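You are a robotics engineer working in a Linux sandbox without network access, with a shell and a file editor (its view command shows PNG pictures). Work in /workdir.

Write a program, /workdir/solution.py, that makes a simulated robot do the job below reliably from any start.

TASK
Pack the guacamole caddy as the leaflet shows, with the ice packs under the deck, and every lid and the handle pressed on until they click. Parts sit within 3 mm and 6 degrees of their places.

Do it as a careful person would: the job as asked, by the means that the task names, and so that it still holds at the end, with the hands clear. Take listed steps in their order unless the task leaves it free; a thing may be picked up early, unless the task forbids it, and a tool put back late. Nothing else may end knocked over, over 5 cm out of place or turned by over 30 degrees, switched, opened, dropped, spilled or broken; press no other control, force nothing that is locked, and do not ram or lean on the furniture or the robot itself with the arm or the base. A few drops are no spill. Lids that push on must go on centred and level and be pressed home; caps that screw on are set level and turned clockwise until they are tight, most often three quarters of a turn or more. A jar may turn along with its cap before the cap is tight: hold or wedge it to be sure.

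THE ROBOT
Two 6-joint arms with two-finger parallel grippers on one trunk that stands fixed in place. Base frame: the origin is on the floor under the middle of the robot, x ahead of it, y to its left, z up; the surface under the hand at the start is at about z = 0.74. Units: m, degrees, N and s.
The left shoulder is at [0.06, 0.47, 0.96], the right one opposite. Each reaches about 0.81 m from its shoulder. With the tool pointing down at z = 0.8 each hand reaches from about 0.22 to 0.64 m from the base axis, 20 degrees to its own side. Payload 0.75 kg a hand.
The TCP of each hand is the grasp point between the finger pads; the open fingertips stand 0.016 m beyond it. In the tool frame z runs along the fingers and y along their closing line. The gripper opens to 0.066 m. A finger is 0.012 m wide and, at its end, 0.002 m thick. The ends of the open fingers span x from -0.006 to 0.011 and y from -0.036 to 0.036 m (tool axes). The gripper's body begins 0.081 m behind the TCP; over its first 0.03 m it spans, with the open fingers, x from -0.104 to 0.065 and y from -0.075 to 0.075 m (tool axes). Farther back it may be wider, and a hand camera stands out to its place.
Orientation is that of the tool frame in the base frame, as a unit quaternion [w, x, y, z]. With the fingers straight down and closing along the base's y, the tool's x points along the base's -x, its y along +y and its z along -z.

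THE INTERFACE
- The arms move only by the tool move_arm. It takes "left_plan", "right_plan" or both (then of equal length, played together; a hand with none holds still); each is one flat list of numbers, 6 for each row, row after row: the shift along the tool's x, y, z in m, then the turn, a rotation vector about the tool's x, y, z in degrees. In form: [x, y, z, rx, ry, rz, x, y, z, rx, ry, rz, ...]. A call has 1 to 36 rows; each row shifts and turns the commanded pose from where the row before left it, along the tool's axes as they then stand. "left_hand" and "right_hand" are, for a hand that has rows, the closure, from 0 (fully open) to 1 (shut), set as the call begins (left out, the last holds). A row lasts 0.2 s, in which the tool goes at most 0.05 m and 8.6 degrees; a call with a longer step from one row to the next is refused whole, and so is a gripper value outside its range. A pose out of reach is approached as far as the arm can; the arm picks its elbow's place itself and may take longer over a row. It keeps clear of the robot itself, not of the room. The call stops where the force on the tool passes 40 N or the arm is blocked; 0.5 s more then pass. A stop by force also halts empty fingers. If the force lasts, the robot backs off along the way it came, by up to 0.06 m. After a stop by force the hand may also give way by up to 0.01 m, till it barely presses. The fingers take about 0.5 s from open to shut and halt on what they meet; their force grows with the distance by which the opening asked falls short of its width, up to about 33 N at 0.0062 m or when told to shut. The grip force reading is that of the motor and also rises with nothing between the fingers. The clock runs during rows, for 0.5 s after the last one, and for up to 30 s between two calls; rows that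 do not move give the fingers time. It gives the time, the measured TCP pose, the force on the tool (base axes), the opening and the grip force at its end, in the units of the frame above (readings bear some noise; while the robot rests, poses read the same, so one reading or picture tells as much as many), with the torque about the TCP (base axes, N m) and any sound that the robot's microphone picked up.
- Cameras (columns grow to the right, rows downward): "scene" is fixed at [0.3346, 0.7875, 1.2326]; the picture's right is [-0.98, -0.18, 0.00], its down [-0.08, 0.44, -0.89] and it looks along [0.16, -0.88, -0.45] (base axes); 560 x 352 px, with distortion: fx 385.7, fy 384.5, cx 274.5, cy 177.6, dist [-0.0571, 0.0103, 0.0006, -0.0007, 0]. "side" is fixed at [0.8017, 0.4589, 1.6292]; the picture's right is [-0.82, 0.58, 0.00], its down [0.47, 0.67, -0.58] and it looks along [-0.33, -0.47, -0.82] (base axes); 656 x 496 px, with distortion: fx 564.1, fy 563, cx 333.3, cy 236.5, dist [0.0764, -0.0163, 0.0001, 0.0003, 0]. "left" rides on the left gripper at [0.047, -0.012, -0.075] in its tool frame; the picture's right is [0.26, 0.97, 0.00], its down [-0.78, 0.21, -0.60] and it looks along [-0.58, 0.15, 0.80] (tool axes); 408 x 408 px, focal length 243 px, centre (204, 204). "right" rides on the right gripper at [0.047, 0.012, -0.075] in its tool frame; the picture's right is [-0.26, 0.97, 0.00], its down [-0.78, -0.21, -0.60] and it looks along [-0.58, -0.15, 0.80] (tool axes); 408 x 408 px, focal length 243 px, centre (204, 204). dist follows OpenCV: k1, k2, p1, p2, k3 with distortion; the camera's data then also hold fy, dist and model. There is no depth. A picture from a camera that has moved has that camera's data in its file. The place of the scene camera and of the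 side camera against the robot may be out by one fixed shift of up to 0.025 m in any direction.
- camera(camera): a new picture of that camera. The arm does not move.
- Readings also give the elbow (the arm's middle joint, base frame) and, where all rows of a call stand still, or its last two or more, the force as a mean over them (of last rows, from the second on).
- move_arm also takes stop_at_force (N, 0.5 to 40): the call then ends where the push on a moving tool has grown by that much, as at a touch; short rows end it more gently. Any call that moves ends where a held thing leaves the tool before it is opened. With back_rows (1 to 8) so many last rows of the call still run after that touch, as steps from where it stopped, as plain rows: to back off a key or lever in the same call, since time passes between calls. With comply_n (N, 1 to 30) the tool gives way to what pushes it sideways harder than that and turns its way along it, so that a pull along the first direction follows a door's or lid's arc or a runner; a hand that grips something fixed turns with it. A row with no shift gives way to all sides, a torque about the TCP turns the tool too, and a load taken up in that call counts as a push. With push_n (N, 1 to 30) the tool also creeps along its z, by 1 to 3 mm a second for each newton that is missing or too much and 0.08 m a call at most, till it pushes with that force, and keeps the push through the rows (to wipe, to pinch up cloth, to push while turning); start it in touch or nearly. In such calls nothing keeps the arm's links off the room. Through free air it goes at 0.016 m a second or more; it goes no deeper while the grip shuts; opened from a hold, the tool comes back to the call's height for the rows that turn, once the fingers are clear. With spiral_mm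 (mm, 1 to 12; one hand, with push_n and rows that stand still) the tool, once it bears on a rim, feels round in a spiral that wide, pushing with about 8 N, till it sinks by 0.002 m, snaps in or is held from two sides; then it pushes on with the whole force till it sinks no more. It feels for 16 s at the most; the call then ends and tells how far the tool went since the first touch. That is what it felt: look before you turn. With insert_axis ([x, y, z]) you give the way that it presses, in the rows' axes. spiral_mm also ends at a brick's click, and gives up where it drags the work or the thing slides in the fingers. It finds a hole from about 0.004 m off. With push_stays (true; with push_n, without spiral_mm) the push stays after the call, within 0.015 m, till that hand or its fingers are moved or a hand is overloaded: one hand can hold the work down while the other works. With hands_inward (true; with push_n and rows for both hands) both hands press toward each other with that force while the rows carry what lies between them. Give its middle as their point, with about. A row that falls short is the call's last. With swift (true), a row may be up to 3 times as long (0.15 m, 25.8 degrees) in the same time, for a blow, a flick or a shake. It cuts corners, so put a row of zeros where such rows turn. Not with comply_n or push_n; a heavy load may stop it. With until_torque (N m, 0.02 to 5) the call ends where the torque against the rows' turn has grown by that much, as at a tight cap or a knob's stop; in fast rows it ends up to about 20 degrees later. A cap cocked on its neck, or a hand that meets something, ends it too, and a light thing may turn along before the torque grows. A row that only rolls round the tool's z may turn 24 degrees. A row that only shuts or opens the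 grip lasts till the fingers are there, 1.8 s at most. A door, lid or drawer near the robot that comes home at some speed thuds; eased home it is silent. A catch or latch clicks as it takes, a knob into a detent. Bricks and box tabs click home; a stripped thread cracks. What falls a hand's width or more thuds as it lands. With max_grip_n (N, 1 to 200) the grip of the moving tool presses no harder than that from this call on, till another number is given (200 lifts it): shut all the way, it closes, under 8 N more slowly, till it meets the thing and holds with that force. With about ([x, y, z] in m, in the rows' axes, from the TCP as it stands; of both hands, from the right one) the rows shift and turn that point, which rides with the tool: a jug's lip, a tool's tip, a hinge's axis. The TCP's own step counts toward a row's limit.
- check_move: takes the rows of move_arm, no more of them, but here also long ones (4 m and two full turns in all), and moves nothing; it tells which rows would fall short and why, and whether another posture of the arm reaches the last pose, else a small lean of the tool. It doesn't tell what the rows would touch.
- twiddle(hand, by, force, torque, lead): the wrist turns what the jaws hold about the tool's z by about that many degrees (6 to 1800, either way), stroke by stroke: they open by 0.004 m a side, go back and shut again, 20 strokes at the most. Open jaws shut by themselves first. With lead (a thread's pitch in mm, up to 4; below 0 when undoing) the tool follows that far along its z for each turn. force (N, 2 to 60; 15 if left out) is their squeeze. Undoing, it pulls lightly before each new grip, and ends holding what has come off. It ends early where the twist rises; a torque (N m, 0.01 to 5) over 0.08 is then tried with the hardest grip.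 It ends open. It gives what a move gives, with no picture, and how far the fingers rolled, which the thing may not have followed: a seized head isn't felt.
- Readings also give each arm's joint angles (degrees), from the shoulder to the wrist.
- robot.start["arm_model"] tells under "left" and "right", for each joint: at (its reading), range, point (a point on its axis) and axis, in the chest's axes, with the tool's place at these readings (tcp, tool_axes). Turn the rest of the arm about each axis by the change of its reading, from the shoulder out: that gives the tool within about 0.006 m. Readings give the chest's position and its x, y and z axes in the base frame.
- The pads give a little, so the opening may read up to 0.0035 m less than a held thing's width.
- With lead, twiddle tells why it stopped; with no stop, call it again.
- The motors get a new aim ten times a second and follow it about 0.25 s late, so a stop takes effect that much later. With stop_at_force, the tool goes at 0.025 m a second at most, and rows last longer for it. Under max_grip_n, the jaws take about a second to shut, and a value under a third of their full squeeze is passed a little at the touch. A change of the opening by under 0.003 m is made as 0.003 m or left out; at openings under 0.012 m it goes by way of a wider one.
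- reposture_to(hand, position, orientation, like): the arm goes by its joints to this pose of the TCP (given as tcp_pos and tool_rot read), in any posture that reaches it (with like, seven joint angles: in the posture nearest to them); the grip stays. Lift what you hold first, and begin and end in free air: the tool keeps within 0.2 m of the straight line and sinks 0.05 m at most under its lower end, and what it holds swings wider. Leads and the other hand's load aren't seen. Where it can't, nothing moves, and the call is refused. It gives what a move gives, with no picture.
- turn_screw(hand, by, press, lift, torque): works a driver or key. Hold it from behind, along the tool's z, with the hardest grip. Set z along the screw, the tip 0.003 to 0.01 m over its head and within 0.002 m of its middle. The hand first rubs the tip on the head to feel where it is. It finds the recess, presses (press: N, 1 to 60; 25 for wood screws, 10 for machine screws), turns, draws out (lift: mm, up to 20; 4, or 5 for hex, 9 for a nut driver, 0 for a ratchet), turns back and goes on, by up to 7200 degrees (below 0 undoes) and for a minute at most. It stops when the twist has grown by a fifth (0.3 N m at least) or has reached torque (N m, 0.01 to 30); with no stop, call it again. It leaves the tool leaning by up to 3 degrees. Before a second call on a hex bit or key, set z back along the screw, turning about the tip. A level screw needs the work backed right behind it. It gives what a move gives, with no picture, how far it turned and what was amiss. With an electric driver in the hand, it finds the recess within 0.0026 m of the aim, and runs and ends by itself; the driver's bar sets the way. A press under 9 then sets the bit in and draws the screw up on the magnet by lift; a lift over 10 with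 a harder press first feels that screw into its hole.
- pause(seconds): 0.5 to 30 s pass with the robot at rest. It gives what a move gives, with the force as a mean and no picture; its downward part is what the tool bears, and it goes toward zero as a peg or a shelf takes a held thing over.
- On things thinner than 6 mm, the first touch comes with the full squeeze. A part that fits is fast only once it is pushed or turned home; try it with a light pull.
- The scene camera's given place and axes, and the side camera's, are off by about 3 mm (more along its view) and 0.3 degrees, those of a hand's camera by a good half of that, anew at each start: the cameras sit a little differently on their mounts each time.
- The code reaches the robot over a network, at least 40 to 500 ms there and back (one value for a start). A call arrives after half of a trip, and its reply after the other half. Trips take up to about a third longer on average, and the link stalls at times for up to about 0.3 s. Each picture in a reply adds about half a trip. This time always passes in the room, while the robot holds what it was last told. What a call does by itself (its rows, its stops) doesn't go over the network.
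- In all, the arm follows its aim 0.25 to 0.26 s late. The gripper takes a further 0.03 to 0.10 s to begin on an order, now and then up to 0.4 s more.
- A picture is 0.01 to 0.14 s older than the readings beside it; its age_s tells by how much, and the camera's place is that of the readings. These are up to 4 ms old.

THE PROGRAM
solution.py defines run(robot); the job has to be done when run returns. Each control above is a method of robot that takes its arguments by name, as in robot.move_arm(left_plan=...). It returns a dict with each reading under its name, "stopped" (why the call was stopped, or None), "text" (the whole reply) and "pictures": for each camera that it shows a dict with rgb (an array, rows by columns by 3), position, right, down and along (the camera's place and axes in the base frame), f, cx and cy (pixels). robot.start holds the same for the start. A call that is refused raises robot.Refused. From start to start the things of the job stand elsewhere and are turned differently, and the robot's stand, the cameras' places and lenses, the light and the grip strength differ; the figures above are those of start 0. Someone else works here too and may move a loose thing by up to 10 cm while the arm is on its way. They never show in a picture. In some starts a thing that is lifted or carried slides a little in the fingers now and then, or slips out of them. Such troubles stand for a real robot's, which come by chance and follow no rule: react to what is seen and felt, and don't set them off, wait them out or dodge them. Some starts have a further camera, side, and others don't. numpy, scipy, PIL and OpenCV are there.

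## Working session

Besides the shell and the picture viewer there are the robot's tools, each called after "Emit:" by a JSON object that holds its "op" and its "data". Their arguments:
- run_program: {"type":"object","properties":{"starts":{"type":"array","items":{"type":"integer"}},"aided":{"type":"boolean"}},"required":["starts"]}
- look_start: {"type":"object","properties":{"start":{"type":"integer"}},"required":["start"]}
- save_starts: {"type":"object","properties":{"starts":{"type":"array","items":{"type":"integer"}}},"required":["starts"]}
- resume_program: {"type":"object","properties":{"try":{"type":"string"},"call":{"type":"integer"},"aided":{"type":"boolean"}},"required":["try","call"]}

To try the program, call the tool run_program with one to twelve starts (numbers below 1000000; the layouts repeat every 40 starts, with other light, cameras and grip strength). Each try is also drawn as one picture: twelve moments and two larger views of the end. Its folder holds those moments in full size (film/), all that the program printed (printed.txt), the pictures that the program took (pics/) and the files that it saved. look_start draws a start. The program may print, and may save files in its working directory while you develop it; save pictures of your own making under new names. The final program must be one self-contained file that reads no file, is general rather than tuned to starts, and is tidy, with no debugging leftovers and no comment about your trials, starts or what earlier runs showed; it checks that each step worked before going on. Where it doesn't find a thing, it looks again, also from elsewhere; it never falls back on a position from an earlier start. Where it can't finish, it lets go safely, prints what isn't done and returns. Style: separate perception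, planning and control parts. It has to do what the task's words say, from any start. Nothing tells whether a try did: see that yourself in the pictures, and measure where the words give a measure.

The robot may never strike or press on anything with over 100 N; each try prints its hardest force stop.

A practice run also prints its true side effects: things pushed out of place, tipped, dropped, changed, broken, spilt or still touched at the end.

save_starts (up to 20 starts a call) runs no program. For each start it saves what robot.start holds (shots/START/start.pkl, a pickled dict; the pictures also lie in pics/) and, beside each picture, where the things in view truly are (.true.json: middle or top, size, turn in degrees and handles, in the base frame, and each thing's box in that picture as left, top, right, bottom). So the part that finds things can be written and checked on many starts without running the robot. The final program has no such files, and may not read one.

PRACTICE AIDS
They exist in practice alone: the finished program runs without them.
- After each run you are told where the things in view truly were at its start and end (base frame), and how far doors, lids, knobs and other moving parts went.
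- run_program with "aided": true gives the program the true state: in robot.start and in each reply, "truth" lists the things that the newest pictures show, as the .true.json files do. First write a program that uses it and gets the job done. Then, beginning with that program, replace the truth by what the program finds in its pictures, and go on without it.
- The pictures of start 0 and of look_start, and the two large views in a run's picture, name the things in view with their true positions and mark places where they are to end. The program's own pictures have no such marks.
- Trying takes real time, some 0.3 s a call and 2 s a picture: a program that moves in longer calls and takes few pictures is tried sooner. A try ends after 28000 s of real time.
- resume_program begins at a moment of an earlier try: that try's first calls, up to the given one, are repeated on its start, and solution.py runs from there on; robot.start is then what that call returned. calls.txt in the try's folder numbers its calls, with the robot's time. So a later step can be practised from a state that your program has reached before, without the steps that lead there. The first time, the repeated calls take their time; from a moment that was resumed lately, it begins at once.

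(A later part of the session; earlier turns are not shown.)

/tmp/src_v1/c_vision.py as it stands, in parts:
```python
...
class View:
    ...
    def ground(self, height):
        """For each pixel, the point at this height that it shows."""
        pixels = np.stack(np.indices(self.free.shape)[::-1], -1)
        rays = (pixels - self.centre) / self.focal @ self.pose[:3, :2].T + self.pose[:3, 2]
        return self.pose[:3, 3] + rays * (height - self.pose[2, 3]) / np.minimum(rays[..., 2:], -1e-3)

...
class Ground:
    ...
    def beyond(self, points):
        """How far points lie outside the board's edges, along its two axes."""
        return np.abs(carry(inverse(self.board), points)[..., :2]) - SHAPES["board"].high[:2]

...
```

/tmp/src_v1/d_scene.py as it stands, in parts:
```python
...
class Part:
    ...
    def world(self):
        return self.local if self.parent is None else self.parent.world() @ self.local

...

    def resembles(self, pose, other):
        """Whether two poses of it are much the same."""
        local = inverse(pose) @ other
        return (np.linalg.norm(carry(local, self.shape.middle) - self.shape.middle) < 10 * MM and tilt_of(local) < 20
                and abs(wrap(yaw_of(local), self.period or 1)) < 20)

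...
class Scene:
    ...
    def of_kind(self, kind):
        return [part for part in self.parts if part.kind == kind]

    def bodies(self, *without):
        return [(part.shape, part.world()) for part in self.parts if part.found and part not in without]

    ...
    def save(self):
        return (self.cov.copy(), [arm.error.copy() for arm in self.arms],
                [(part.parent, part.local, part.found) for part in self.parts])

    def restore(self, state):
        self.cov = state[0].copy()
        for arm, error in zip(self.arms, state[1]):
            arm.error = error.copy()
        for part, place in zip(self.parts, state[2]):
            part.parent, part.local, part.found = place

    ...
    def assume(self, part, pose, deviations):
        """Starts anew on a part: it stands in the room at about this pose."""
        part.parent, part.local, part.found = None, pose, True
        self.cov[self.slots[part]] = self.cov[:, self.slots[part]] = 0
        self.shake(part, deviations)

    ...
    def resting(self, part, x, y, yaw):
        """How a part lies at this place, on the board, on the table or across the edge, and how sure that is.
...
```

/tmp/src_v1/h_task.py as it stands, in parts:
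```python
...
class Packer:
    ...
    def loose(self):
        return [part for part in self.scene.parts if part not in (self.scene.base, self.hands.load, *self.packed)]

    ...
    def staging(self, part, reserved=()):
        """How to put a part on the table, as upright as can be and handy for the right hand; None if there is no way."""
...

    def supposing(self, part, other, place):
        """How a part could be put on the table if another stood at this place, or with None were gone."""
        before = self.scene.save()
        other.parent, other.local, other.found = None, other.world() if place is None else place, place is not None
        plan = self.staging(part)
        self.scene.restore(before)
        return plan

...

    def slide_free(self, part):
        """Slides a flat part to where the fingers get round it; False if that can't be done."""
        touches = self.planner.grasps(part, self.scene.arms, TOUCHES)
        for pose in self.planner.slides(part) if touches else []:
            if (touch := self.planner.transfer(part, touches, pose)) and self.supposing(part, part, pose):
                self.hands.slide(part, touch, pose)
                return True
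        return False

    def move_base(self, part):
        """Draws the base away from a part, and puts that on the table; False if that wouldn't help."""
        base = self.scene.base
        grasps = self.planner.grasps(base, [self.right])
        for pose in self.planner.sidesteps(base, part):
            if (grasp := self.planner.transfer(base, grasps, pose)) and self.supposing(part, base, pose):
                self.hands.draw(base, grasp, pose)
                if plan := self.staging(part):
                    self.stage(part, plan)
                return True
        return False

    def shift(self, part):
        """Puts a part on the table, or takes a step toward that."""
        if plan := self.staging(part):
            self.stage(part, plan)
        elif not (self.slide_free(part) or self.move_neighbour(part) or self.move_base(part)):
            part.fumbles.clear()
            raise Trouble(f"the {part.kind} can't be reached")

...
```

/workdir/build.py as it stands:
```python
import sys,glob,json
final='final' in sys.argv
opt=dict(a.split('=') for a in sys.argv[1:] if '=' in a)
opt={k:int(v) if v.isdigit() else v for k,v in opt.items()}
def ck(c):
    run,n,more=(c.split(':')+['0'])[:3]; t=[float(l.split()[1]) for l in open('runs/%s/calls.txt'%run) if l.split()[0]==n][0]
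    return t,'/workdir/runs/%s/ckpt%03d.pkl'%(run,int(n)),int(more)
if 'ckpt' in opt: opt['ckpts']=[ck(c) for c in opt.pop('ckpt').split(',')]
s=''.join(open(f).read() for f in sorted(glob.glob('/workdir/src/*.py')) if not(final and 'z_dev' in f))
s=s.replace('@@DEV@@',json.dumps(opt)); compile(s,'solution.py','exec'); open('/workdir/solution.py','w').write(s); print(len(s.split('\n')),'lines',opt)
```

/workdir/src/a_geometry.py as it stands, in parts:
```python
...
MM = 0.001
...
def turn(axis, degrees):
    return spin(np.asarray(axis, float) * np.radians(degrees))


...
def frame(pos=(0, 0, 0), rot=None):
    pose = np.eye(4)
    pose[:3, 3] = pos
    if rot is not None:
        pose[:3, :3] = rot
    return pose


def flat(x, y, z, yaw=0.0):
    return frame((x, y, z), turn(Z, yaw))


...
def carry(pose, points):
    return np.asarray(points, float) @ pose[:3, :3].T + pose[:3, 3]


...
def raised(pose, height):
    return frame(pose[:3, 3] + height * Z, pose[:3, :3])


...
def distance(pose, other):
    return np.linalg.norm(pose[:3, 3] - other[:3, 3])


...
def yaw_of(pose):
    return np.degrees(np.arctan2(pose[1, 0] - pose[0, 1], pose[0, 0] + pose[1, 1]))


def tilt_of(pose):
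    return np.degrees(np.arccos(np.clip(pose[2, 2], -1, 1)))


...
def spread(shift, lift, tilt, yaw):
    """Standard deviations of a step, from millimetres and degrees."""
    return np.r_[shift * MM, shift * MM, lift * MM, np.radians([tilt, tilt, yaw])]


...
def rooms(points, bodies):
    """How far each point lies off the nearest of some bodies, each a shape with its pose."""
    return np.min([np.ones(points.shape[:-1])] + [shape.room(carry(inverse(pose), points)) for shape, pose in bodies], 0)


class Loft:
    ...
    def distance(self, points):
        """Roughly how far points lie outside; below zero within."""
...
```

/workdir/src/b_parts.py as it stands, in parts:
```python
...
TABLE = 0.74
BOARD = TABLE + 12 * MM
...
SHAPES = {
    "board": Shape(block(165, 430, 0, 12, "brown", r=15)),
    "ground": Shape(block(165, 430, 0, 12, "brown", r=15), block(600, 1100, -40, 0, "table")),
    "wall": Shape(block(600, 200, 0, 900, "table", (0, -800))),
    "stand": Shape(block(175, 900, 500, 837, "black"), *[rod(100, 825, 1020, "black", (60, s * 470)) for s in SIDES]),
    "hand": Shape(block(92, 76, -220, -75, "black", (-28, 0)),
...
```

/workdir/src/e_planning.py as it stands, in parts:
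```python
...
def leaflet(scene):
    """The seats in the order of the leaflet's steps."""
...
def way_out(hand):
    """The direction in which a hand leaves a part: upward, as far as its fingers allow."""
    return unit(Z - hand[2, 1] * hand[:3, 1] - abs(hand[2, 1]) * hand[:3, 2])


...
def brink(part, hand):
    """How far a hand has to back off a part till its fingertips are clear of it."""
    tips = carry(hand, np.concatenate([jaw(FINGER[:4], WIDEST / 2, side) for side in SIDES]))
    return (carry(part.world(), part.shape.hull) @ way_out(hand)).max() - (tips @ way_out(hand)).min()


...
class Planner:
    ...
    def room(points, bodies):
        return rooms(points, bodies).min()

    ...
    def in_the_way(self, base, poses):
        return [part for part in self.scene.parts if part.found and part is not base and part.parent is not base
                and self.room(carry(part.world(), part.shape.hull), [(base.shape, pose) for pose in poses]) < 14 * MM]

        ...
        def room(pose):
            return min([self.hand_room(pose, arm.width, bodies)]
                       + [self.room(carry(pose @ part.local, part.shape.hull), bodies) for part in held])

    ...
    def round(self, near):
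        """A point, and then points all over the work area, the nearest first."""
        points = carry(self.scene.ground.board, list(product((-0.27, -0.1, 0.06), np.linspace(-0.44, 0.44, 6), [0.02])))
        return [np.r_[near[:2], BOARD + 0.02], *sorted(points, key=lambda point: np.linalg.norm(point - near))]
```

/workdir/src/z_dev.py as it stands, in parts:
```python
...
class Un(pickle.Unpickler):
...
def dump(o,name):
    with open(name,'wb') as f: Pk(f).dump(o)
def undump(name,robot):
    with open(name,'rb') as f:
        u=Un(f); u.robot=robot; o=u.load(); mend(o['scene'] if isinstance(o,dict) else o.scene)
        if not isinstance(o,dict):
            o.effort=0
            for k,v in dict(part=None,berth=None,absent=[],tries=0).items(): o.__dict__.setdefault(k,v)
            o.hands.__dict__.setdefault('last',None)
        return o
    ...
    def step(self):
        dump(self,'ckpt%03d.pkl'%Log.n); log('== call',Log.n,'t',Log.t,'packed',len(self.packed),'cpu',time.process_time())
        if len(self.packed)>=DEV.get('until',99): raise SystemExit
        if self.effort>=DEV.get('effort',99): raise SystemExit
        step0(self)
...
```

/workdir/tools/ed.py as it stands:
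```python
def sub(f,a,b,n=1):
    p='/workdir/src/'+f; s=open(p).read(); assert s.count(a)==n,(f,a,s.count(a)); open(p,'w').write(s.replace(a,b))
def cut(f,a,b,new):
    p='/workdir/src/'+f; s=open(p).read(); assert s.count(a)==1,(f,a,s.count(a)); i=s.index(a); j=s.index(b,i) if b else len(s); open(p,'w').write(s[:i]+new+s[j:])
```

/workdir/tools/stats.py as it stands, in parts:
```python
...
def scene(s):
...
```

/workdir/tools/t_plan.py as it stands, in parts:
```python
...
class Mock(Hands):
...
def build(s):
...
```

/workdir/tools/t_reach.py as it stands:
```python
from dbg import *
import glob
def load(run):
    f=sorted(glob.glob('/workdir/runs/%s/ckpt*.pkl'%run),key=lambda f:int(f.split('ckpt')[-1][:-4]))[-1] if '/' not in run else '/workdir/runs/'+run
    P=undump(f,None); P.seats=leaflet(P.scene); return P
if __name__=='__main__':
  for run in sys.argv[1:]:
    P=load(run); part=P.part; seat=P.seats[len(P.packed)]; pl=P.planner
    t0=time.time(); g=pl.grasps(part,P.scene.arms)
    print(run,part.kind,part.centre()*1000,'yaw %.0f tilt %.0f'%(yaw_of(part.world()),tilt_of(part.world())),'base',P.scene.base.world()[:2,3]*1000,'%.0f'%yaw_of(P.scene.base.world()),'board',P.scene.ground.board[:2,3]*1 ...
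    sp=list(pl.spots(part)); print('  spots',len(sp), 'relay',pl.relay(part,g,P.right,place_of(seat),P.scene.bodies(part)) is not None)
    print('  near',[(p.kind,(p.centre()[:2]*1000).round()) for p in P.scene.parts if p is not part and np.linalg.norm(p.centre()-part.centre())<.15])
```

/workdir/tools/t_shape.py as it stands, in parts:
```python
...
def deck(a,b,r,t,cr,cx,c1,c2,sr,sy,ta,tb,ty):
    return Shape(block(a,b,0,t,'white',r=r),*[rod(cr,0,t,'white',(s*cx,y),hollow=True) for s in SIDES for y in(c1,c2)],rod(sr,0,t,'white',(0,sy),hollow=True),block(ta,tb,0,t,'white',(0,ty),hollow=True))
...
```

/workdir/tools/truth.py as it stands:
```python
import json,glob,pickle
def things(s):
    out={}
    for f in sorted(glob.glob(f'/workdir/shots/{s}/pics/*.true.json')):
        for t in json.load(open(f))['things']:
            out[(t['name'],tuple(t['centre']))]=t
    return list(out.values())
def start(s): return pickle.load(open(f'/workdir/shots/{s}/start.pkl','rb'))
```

```bash
cd /workdir/tools && cat > e.py <<'EOF'
from ed import *
cut('h_task.py','    def supposing(','    def slide_free(','''    def supposing(self, part, places):
        """How a part could be put on the table if some parts stood at other places, or with None were gone."""
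        before = self.scene.save()
        for other, place in places.items():
            other.parent, other.local, other.found = None, other.world() if place is None else place, place is not None
        plan = self.staging(part)
        self.scene.restore(before)
        return plan

    def move_neighbour(self, part):
        """Clears away a part that hinders putting this one on the table, alone or with others; False if there is none."""
        near = [other for other in self.loose() if other.found and other is not part
                and (distance(other.world(), part.world()) < 0.12 + other.size or other.hull()[:, 2].min() < BOARD - 5 * MM)]
        near.sort(key=lambda other: distance(other.world(), part.world()))
        for group in [[other] for other in near] + [near]:
            if plan := self.supposing(part, dict.fromkeys(group)):
                hands = [(SHAPES["hand"], pose @ plan.grasp.hold) for pose in (part.world(), plan.spot)]
                needed = [(part.shape, plan.spot), *hands]
                other = min(group, key=lambda each: self.planner.room(each.hull(), needed))
                if plan := self.staging(other, needed):
                    self.stage(other, plan)
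                    return True
        return False

''')
sub('h_task.py','self.supposing(part, part, pose)','self.supposing(part, {part: pose})')
sub('h_task.py','self.supposing(part, base, pose)','self.supposing(part, {base: pose})')
sub('d_scene.py','''    def resembles(self''','''    def hull(self):
        return carry(self.world(), self.shape.hull)

    def resembles(self''')
sub('e_planning.py','(carry(part.world(), part.shape.hull) @ way_out(hand))','(part.hull() @ way_out(hand))')
sub('e_planning.py','self.room(carry(part.world(), part.shape.hull), [','self.room(part.hull(), [')
EOF
python e.py; grep -n "carry(part.world(), part.shape.hull)\|def slide_free\|def move_neighbour" ../src/*.py; cat > x.py <<'EOF'
from dbg import *
def load():
    P=undump('/workdir/runs/046_start68/ckpt160.pkl',None); P.seats=leaflet(P.scene); return P
def fake(P):
    def stage(part,plan):
        print('  stage',part.kind,plan.grasp.arm.side,(plan.spot[:3,3]*1000).round(),round(tilt_of(plan.spot)))
        P.scene.assume(part,flat(*plan.spot[:2,3],TABLE,yaw_of(plan.spot)),spread(1,1,1,1))
    P.stage=stage
for extra in ([],[('cover',.33,-.02)],[('cover',.33,-.04),('lid',.3,.02)],[('cover',.3,-.12),('lid',.36,-.03),('red',.28,.05)]):
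    P=load(); sc=P.scene; fake(P); deck=sc.of_kind('deck')[0]; t=time.time()
    for k,x,y in extra: sc.assume(sc.of_kind(k)[0],flat(x,y,TABLE),spread(1,1,1,1))
    print(extra)
    for _ in range(7):
        try: P.shift(deck)
        except Trouble as e: print('  ',e); break
        if deck.world()[2,3]<.745: break
    print('  %.0f s'%(time.time()-t))
EOF
python x.py
```

```text
../src/h_task.py:84:    def move_neighbour(self, part):
../src/h_task.py:99:    def slide_free(self, part):
[]
  stage tub left [ 270. -160.  751.] 28
  stage deck left [300.  50. 740.] 0
  9 s
[('cover', 0.33, -0.02)]
  stage tub left [ 270. -220.  751.] 28
  stage cover right [ 330. -370.  740.] 0
  stage deck left [300.  20. 740.] 0
  22 s
[('cover', 0.33, -0.04), ('lid', 0.3, 0.02)]
  stage lid right [ 330. -310.  740.] 0
  stage tub left [ 270. -190.  751.] 28
  stage cover right [ 330. -460.  740.] 0
  stage deck left [300.  20. 740.] 0
  24 s
[('cover', 0.3, -0.12), ('lid', 0.36, -0.03), ('red', 0.28, 0.05)]
  stage red right [ 330. -310.  740.] 0
   the deck can't be reached
  25 s
```

```bash
cd /workdir/tools && cat > e.py <<'EOF'
from ed import *
sub('h_task.py','''                other = min(group, key=lambda each: self.planner.room(each.hull(), needed))
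                if plan := self.staging(other, needed):
                    self.stage(other, plan)
                    return True
''','''                for other in sorted(group, key=lambda each: self.planner.room(each.hull(), needed)):
                    if plan := self.staging(other, needed):
                        self.stage(other, plan)
                        return True
''')
EOF
python e.py; sed -i 's/for extra in (.*/for extra in ([("cover",.3,-.12),("lid",.36,-.03),("red",.28,.05)],):/' x.py; python x.py; cd ..; python build.py ckpt=046_start68:160:2
```

```text
[('cover', 0.3, -0.12), ('lid', 0.36, -0.03), ('red', 0.28, 0.05)]
  stage red right [ 330. -310.  740.] 0
  stage cover right [ 330. -460.  740.] 0
  stage tub left [ 270. -190.  751.] 28
  stage lid right [ 270. -370.  740.] 0
  stage deck left [300.  20. 740.] 0
  41 s
2527 lines {'ckpts': [(356.2, '/workdir/runs/046_start68/ckpt160.pkl', 2)]}
```

Emit:
{"op": "resume_program", "data": {"try": "046_start68", "call": 160, "aided": true}}

```text
start 68: the program ran to its end; ended at 681 s after 169 calls; force stops 0; side effects: none; picture: runs/047_start68/film.png
truly, at the start (base frame, m): blue ice pack middle [0.47, 0.304, 0.761], turned 129.0 degrees; blue ice pack middle [0.5, 0.12, 0.761], turned 0.0 degrees; white cup deck middle [0.65, 0.195, 0.765], turned -90.0 degrees; guacamole tub middle [0.359, 0.119, 0.767], turned 8.0 degrees; red tomato cup middle [0.63, -0.305, 0.777], turned -90.0 degrees; purple onion cup middle [0.712, -0.305, 0.777], turned -90.0 degrees; green cilantro cup middle [0.63, -0.39, 0.777], turned -90.0 degrees; yellow corn cup middle [0.696, -0.42, 0.777], turned 171.0 degrees; orange chili shaker middle [0.59, -0.455, 0.8], turned -90.0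 degrees; green tub cover middle [0.416, -0.059, 0.762], turned -14.0 degrees; white cup lid middle [0.534, -0.301, 0.764], turned 178.0 degrees; white cup lid middle [0.546, -0.392, 0.764], turned -90.0 degrees; white cup lid middle [0.459, -0.305, 0.764], turned -90.0 degrees; white cup lid middle [0.436, -0.209, 0.764], turned -127.0 degrees; carrying handle middle [0.59, -0.508, 0.825], turned 0.0 degrees; long walnut board middle [0.59, -0.1, 0.758], turned -90.0 degrees
truly, at the end (base frame, m): blue ice pack middle [0.562, -0.173, 0.765], turned -63.0 degrees; blue ice pack middle [0.492, -0.035, 0.765], turned -63.0 degrees; white cup deck middle [0.528, -0.104, 0.8], turned -63.0 degrees; guacamole tub middle [0.492, -0.031, 0.803], turned -63.0 degrees; red tomato cup middle [0.63, -0.305, 0.777], turned -90.0 degrees; purple onion cup middle [0.712, -0.305, 0.777], turned -90.0 degrees; green cilantro cup middle [0.63, -0.39, 0.777], turned -90.0 degrees; yellow corn cup middle [0.696, -0.42, 0.777], turned 171.0 degrees; orange chili shaker middle [0.59, -0.455, 0.8], turned -90.0 degrees; green tub cover middle [0.332, -0.312, 0.752], turned 0.0 degrees; white cup lid middle [0.534, -0.301, 0.764], turned 178.0 degrees; white cup lid middle [0.546, -0.392, 0.764], turned -90.0 degrees; white cup lid middle [0.459, -0.305, 0.764], turned -90.0 degrees; white cup lid middle [0.436, -0.209, 0.764], turned -127.0 degrees; carrying handle middle [0.59, -0.508, 0.825], turned 0.0 degrees; teal caddy base middle [0.527, -0.104, 0.78], turned -63.0 degrees
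calls 329 pics 39 t 680.2 real 488 cpu 36
```

```bash
cd /workdir/tools && ls; cat t_plan.py; ls ../shots | wc -l
```

```text
att.py
cal0.py
dbg.py
dev.py
e.py
ed.py
explore_base.py
fit0.py
geo.py
ins.py
lg.sh
mont.py
mv.py
sheet.py
stats.py
stats2.py
stats3.py
sup.py
sv.py
t_fall.py
t_fit.py
t_fric.py
t_lens.py
t_look.py
t_mask.py
t_moves.py
t_one.py
t_plan.py
t_reach.py
t_shape.py
t_sup.py
t_survey.py
t_trim.py
t_vol.py
t_wide.py
t_zoom.py
topv.py
truth.py
x.py
y.py
from dbg import *
import truth as T
from t_reach import load
class G(Ground):
    def __init__(s,b): s.board=b; s.bare=s.GRID[...,0]>b[0,3]-.39
def desc(g): return '%s%.0f/%.0f'%(g.arm.side[0],np.degrees(np.arccos(-g.hold[2,2])),g.cost)
class Mock(Hands):
    out=[]
    def seek(s,p): pass
    def take(s,p,g): s.load=s.last=p; s.grasp=g; s.out.append(p.kind[:3]+':'+desc(g)); g.arm.clicked=False
    def set_down(s,spot):
        p=s.load; s.load=None; tip=tilt_of(spot); s.out[-1]+='>%s'%spot[:2,3].round(2)+('t%.0f'%tip if tip>1 else '')
        po=spot@frame(rot=turn(Y,90*round(tip/90)-tip)); p.local=raised(po,TABLE-carry(po,p.shape.points)[:,2].min()); p.parent=None
    def insert(s,seat):
        p=s.load; s.load=None; p.parent=s.scene.base; p.local=inverse(p.parent.world())@place_of(seat)
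        if s.scene.crowds(p,p.world()): s.out.append('CROWDS')
    def slide(s,p,t,goal): s.out.append('slide%s:%s'%((goal-p.world())[:2,3].round(3),desc(t))); p.local=goal; p.parent=None
    def verify(s,p,seat): pass
    def draw(s,b,g,goal): s.out.append('base%s%.0f:%s'%((goal-b.world())[:2,3].round(2),yaw_of(goal),desc(g))); b.local=goal
def build(s):
    st=T.start(s); f=Fake(st); f.Refused=KeyError; P=Packer(f); sc=P.scene
    ts=T.things(s); dk=[t for t in ts if 'deck' in t['name']][0]['centre']; sc.ground=G(flat(dk[0]-.06,dk[1]-.295,.74))
    ts=[t for t in ts if kind_of(t) not in(None,'base','board')]+[dict(name='caddy',centre=[dk[0]-.03,dk[1]-.295,.7805],tilt=0,yaw=-90)]
    for t in ts:
        k=kind_of(t); p=next(p for p in sc.of_kind(k) if not p.found); po=sc.resting(p,*t['centre'][:2],t['yaw']+(90 if k in('deck','base','handle') else 0))[0]
        if k=='deck': po[2,3]=.761
        p.local=po; p.found=True
    return P
def play(P,name,until=99):
    t0=time.time(); old=P.hands; P.hands=Mock(P.scene,P.planner); P.hands.__dict__.update(old.__dict__); P.hands.out=[]
    while len(P.packed)<min(until,len(P.seats)) and P.effort<12:
        P.effort+=1
        try: P.step()
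        except Trouble as e: P.hands.out.append('FAIL(%s)'%e); break
    print(name,'%.0fs'%(time.time()-t0),'' if len(P.packed)>=min(until,len(P.seats)) else 'UNDONE',*P.hands.out,flush=True)
if __name__=='__main__':
  for s in sys.argv[1:]:
    if s.isdigit():
        P=build(int(s)); miss=[p.kind for p in P.scene.parts if not p.found]
        if miss: print(s,'no truth',miss); continue
        play(P,s)
    else:
        P=load(s); print(s,'lost',[p.kind for p in P.scene.parts if not p.found],'load',P.hands.load and P.hands.load.kind,'part',P.part and (P.part.kind,P.part.centre()*1000,tilt_of(P.part.world()))); play(P,s,len(P.packed)+2)
40
```

```bash
cd /workdir/tools && cat > t_fuzz.py <<'EOF'
from t_plan import *
import os,copy as cp
K=int(os.environ.get('K',2)); SEED=int(os.environ.get('SEED',0))
def shove(P,p,rng):
    sc=P.scene
    for _ in range(200):
        a,r=rng.uniform(0,2*np.pi),rng.uniform(.04,.1); c=p.world()[:2,3]+r*np.array([np.cos(a),np.sin(a)])
        po=sc.resting(p,*c,yaw_of(p.world())+rng.uniform(-40,40))[0]
        h=carry(po,p.shape.hull)
        if h[:,0].min()<sc.ground.board[0,3]-.385 or sc.ground.beyond(po[:3,3])[1]>.06 or (sc.ground.beyond(h)[:,0].max()>0 and c[0]>sc.ground.board[0,3]): continue
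        if rooms(h,sc.bodies(p)).min()<.006 or any(rooms(o.hull(),[(p.shape,po)]).min()<.006 for o in sc.parts if o is not p): continue
        p.local=po; return True
class Fz(Mock):
    child=False
    def take(s,p,g):
        if not s.child and p.kind!='handle':
            for k in range(K):
                pid=os.fork()
                if pid==0:
                    s.child=True; P=s.P; rng=np.random.default_rng([SEED,s.name,len(s.out),k]); b=p.world()
                    if shove(P,p,rng):
                        where=(p.world()[:2,3]*1000).round(); s.out=[]; dump(P.scene,'/tmp/fz_%d.pkl'%os.getpid()); n=len(P.packed); P.effort=0; t0=time.time(); fail=None
                        while len(P.packed)<=n or (p.kind in('cover','tub','ice') and len(P.packed)<3):
                            P.effort+=1
                            try: P.step()
                            except Trouble as e: fail=str(e); break
                            if P.effort>14: fail='loops'; break
                        if fail: print('FAIL',s.name,p.kind,(b[:2,3]*1000).round(),'->',where,'board',(P.scene.ground.board[:2,3]*1000).round(),'packed',n,fail,*s.out,'/tmp/fz_%d.pkl'%os.getpid(),flush=True)
                        else: os.remove('/tmp/fz_%d.pkl'%os.getpid()); print('ok',s.name,p.kind,len(s.out),'%.0fs'%(time.time()-t0),flush=True)
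                    os._exit(0)
                os.waitpid(pid,0)
        Mock.take(s,p,g)
if __name__=='__main__':
  for name in map(int,sys.argv[1:]):
    P=build(name)
    if [p for p in P.scene.parts if not p.found]: print(name,'no truth'); continue
    if name==28:
        p=P.scene.of_kind('tub')[0]; po=flat(.381,.126,0,8)@frame(rot=turn(Y,-90)); p.local=raised(po,TABLE-carry(po,p.shape.points)[:,2].min())
    P.hands=Fz(P.scene,P.planner); P.hands.P=P; P.hands.name=name; P.hands.out=[]
    while len(P.packed)<len(P.seats) and P.effort<14:
        P.effort+=1
        try: P.step()
        except Trouble as e: print('FAIL',name,'plain',e,*P.hands.out); break
    print('done',name,len(P.packed),flush=True)
EOF
export OMP_NUM_THREADS=1 OPENBLAS_NUM_THREADS=1; (K=1 nohup python t_fuzz.py $(seq 0 2 38) > /tmp/fz_a.txt 2>&1 &); (K=1 nohup python t_fuzz.py $(seq 1 2 39) > /tmp/fz_b.txt 2>&1 &); sleep 420; cat /tmp/fz_?.txt | grep -v "^ok" | cut -c1-260; cat /tmp/fz_?.txt | grep -c "^ok"
```

```text
/workdir/tools/t_fuzz.py:18: DeprecationWarning: This process (pid=12927) is multi-threaded, use of fork() may lead to deadlocks in the child.
  pid=os.fork()
done 0 15
done 2 15
done 4 15
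/workdir/tools/t_fuzz.py:18: DeprecationWarning: This process (pid=12930) is multi-threaded, use of fork() may lead to deadlocks in the child.
  pid=os.fork()
done 1 15
done 3 15
done 5 15
116
```

```bash
cd /workdir && for d in runs/046_*; do echo -n "${d: -2} "; grep SINK $d/log.txt | awk '{c[$3]++} END {for (k in c) if (c[k]>2 && !(k=="lid" && c[k]<6) && !(k=="ice" && c[k]<5)) printf "%s:%d ", k, c[k]; print ""}'; done; grep -E "SINK ice|FEEL|TROUBLE|SEATED ice|grope|!call.*sank" runs/046_start52/log.txt | cut -c1-140 | head -40
```

```text
44 deck:3 cover:3 
52 deck:3 ice:12 cover:3 
53 tub:3 cover:3 
54 
55 lid:7 green:5 
56 
57 lid:6 
58 lid:6 deck:3 
59 deck:6 cover:3 
60 lid:8 ice:5 shaker:3 
61 cover:4 
68 
 #99 SINK ice from 1.0 to 0.5 left 0.4
 #124 SINK ice from 0.4 to 3.1 left 4.0
    #126 grope  moved [-2.7 -1.6 -2.3] err [-2.7 -1.6 -2.3 -0.3  1.1  0.2] F [-2.5 -2.7 -1.3] w 54.2
 #126 FEEL ice left 1.7
 #145 SINK ice from 0.6 to 1.3 left 1.5
SEATED ice [2.  0.5 0.8] tilt 0.9 yaw 0.3
 #163 SINK ice from 0.4 to 0.6 left 0.4
 #185 SINK ice from 0.4 to 3.1 left 5.9
    #187 grope  moved [-1.8  0.4 -1.4] err [-1.8  0.4 -1.4  1.  -0.   1.7] F [0.6 1.7 1.8] w 54.2
 #187 FEEL ice left 4.5
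 #193 SINK ice from 0.5 to 3.3 left 5.1
    #195 grope  moved [-4.6 -4.6 -0.7] err [-4.6 -4.6 -0.7 -0.   0.7 -0.3] F [ 0.2 -0.1 -0.2] w 54.2
 #195 FEEL ice left 4.5
 #209 SINK ice from 0.6 to 2.9 left 5.1
    #211 grope  moved [-3.1 -0.5 -3.4] err [-3.1 -0.5 -3.4 -0.1  1.5 -0.6] F [-1.1 -2.1 -1.5] w 54.2
 #211 FEEL ice left 1.8
 #230 SINK ice from 0.6 to 2.0 left 7.1
   !call 231 move_arm stopped in row 2 (right hand): it sank and bears again, or is held from two sides; the commanded pose is now the measu
    #232 grope  moved [-1.9 -2.3 -5.4] err [-1.9 -2.3 -5.4 -0.4 -0.6 -0.3] F [ 1.1  1.5 -1.2] w 54.2
 #232 FEEL ice left 1.7
 #251 SINK ice from 0.2 to 2.0 left 6.9
    #253 grope  moved [ 1.9  6.9 -2.7] err [ 1.9  6.9 -2.7  0.5 -1.1 -0. ] F [-1.3 -2.4 -0.8] w 54.2
 #253 FEEL ice left 4.2
 #273 SINK ice from 0.2 to 4.2 left 5.1
    #275 grope  moved [ 1.1 -1.8 -0.8] err [ 1.1 -1.8 -0.8  1.  -0.1 -0.4] F [2.7 3.5 2.5] w 54.2
 #275 FEEL ice left 4.3
 #293 SINK ice from 0.7 to 2.5 left 6.5
    #295 grope  moved [-4.4  0.6 -2. ] err [-4.4  0.6 -2.  -0.  -0.7 -0.8] F [3.5 3.6 2.6] w 54.2
 #295 FEEL ice left 4.5
#295 TROUBLE the ice sticks 4 mm above its place
 #311 SINK ice from 0.4 to 0.4 left 0.8
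SEATED ice [-1.6 -0.   0.7] tilt 0.4 yaw -0.1
```

```bash
sleep 575; cat /tmp/fz_?.txt | grep -E "^FAIL|Error" | cut -c1-260; cat /tmp/fz_?.txt | grep -c "^done"
```

```text
FAIL 11 purple [ 772. -347.] -> [ 780. -264.] board [ 640. -150.] packed 5 the purple can't be reached /tmp/fz_13230.pkl
17
```

```bash
sleep 575; cat /tmp/fz_?.txt | grep -c "^done"
```

```text
32
```

```bash
sleep 575; cat /tmp/fz_?.txt | grep -E "^FAIL|Error" | cut -c1-260; cat /tmp/fz_?.txt | grep -c "^done"; cat /tmp/fz_?.txt | grep -c "^ok"
```

```text
FAIL 36 shaker [ 590. -455.] -> [ 598. -538.] board [ 590. -100.] packed 13 the shaker can't be reached /tmp/fz_13752.pkl
FAIL 11 purple [ 772. -347.] -> [ 780. -264.] board [ 640. -150.] packed 5 the purple can't be reached /tmp/fz_13230.pkl
40
757
```

```bash
cd /workdir && python build.py final && cp solution.py /tmp/final_v2.py && rm -rf /tmp/src_v2 && cp -r src /tmp/src_v2 && grep -c -E "truth|pickle|DEV" solution.py; awk 'length>128' solution.py | wc -l; md5sum solution.py
```

```text
2325 lines {}
0
0
ef1f224742678e85d035c71ab5c10f4c  solution.py
```

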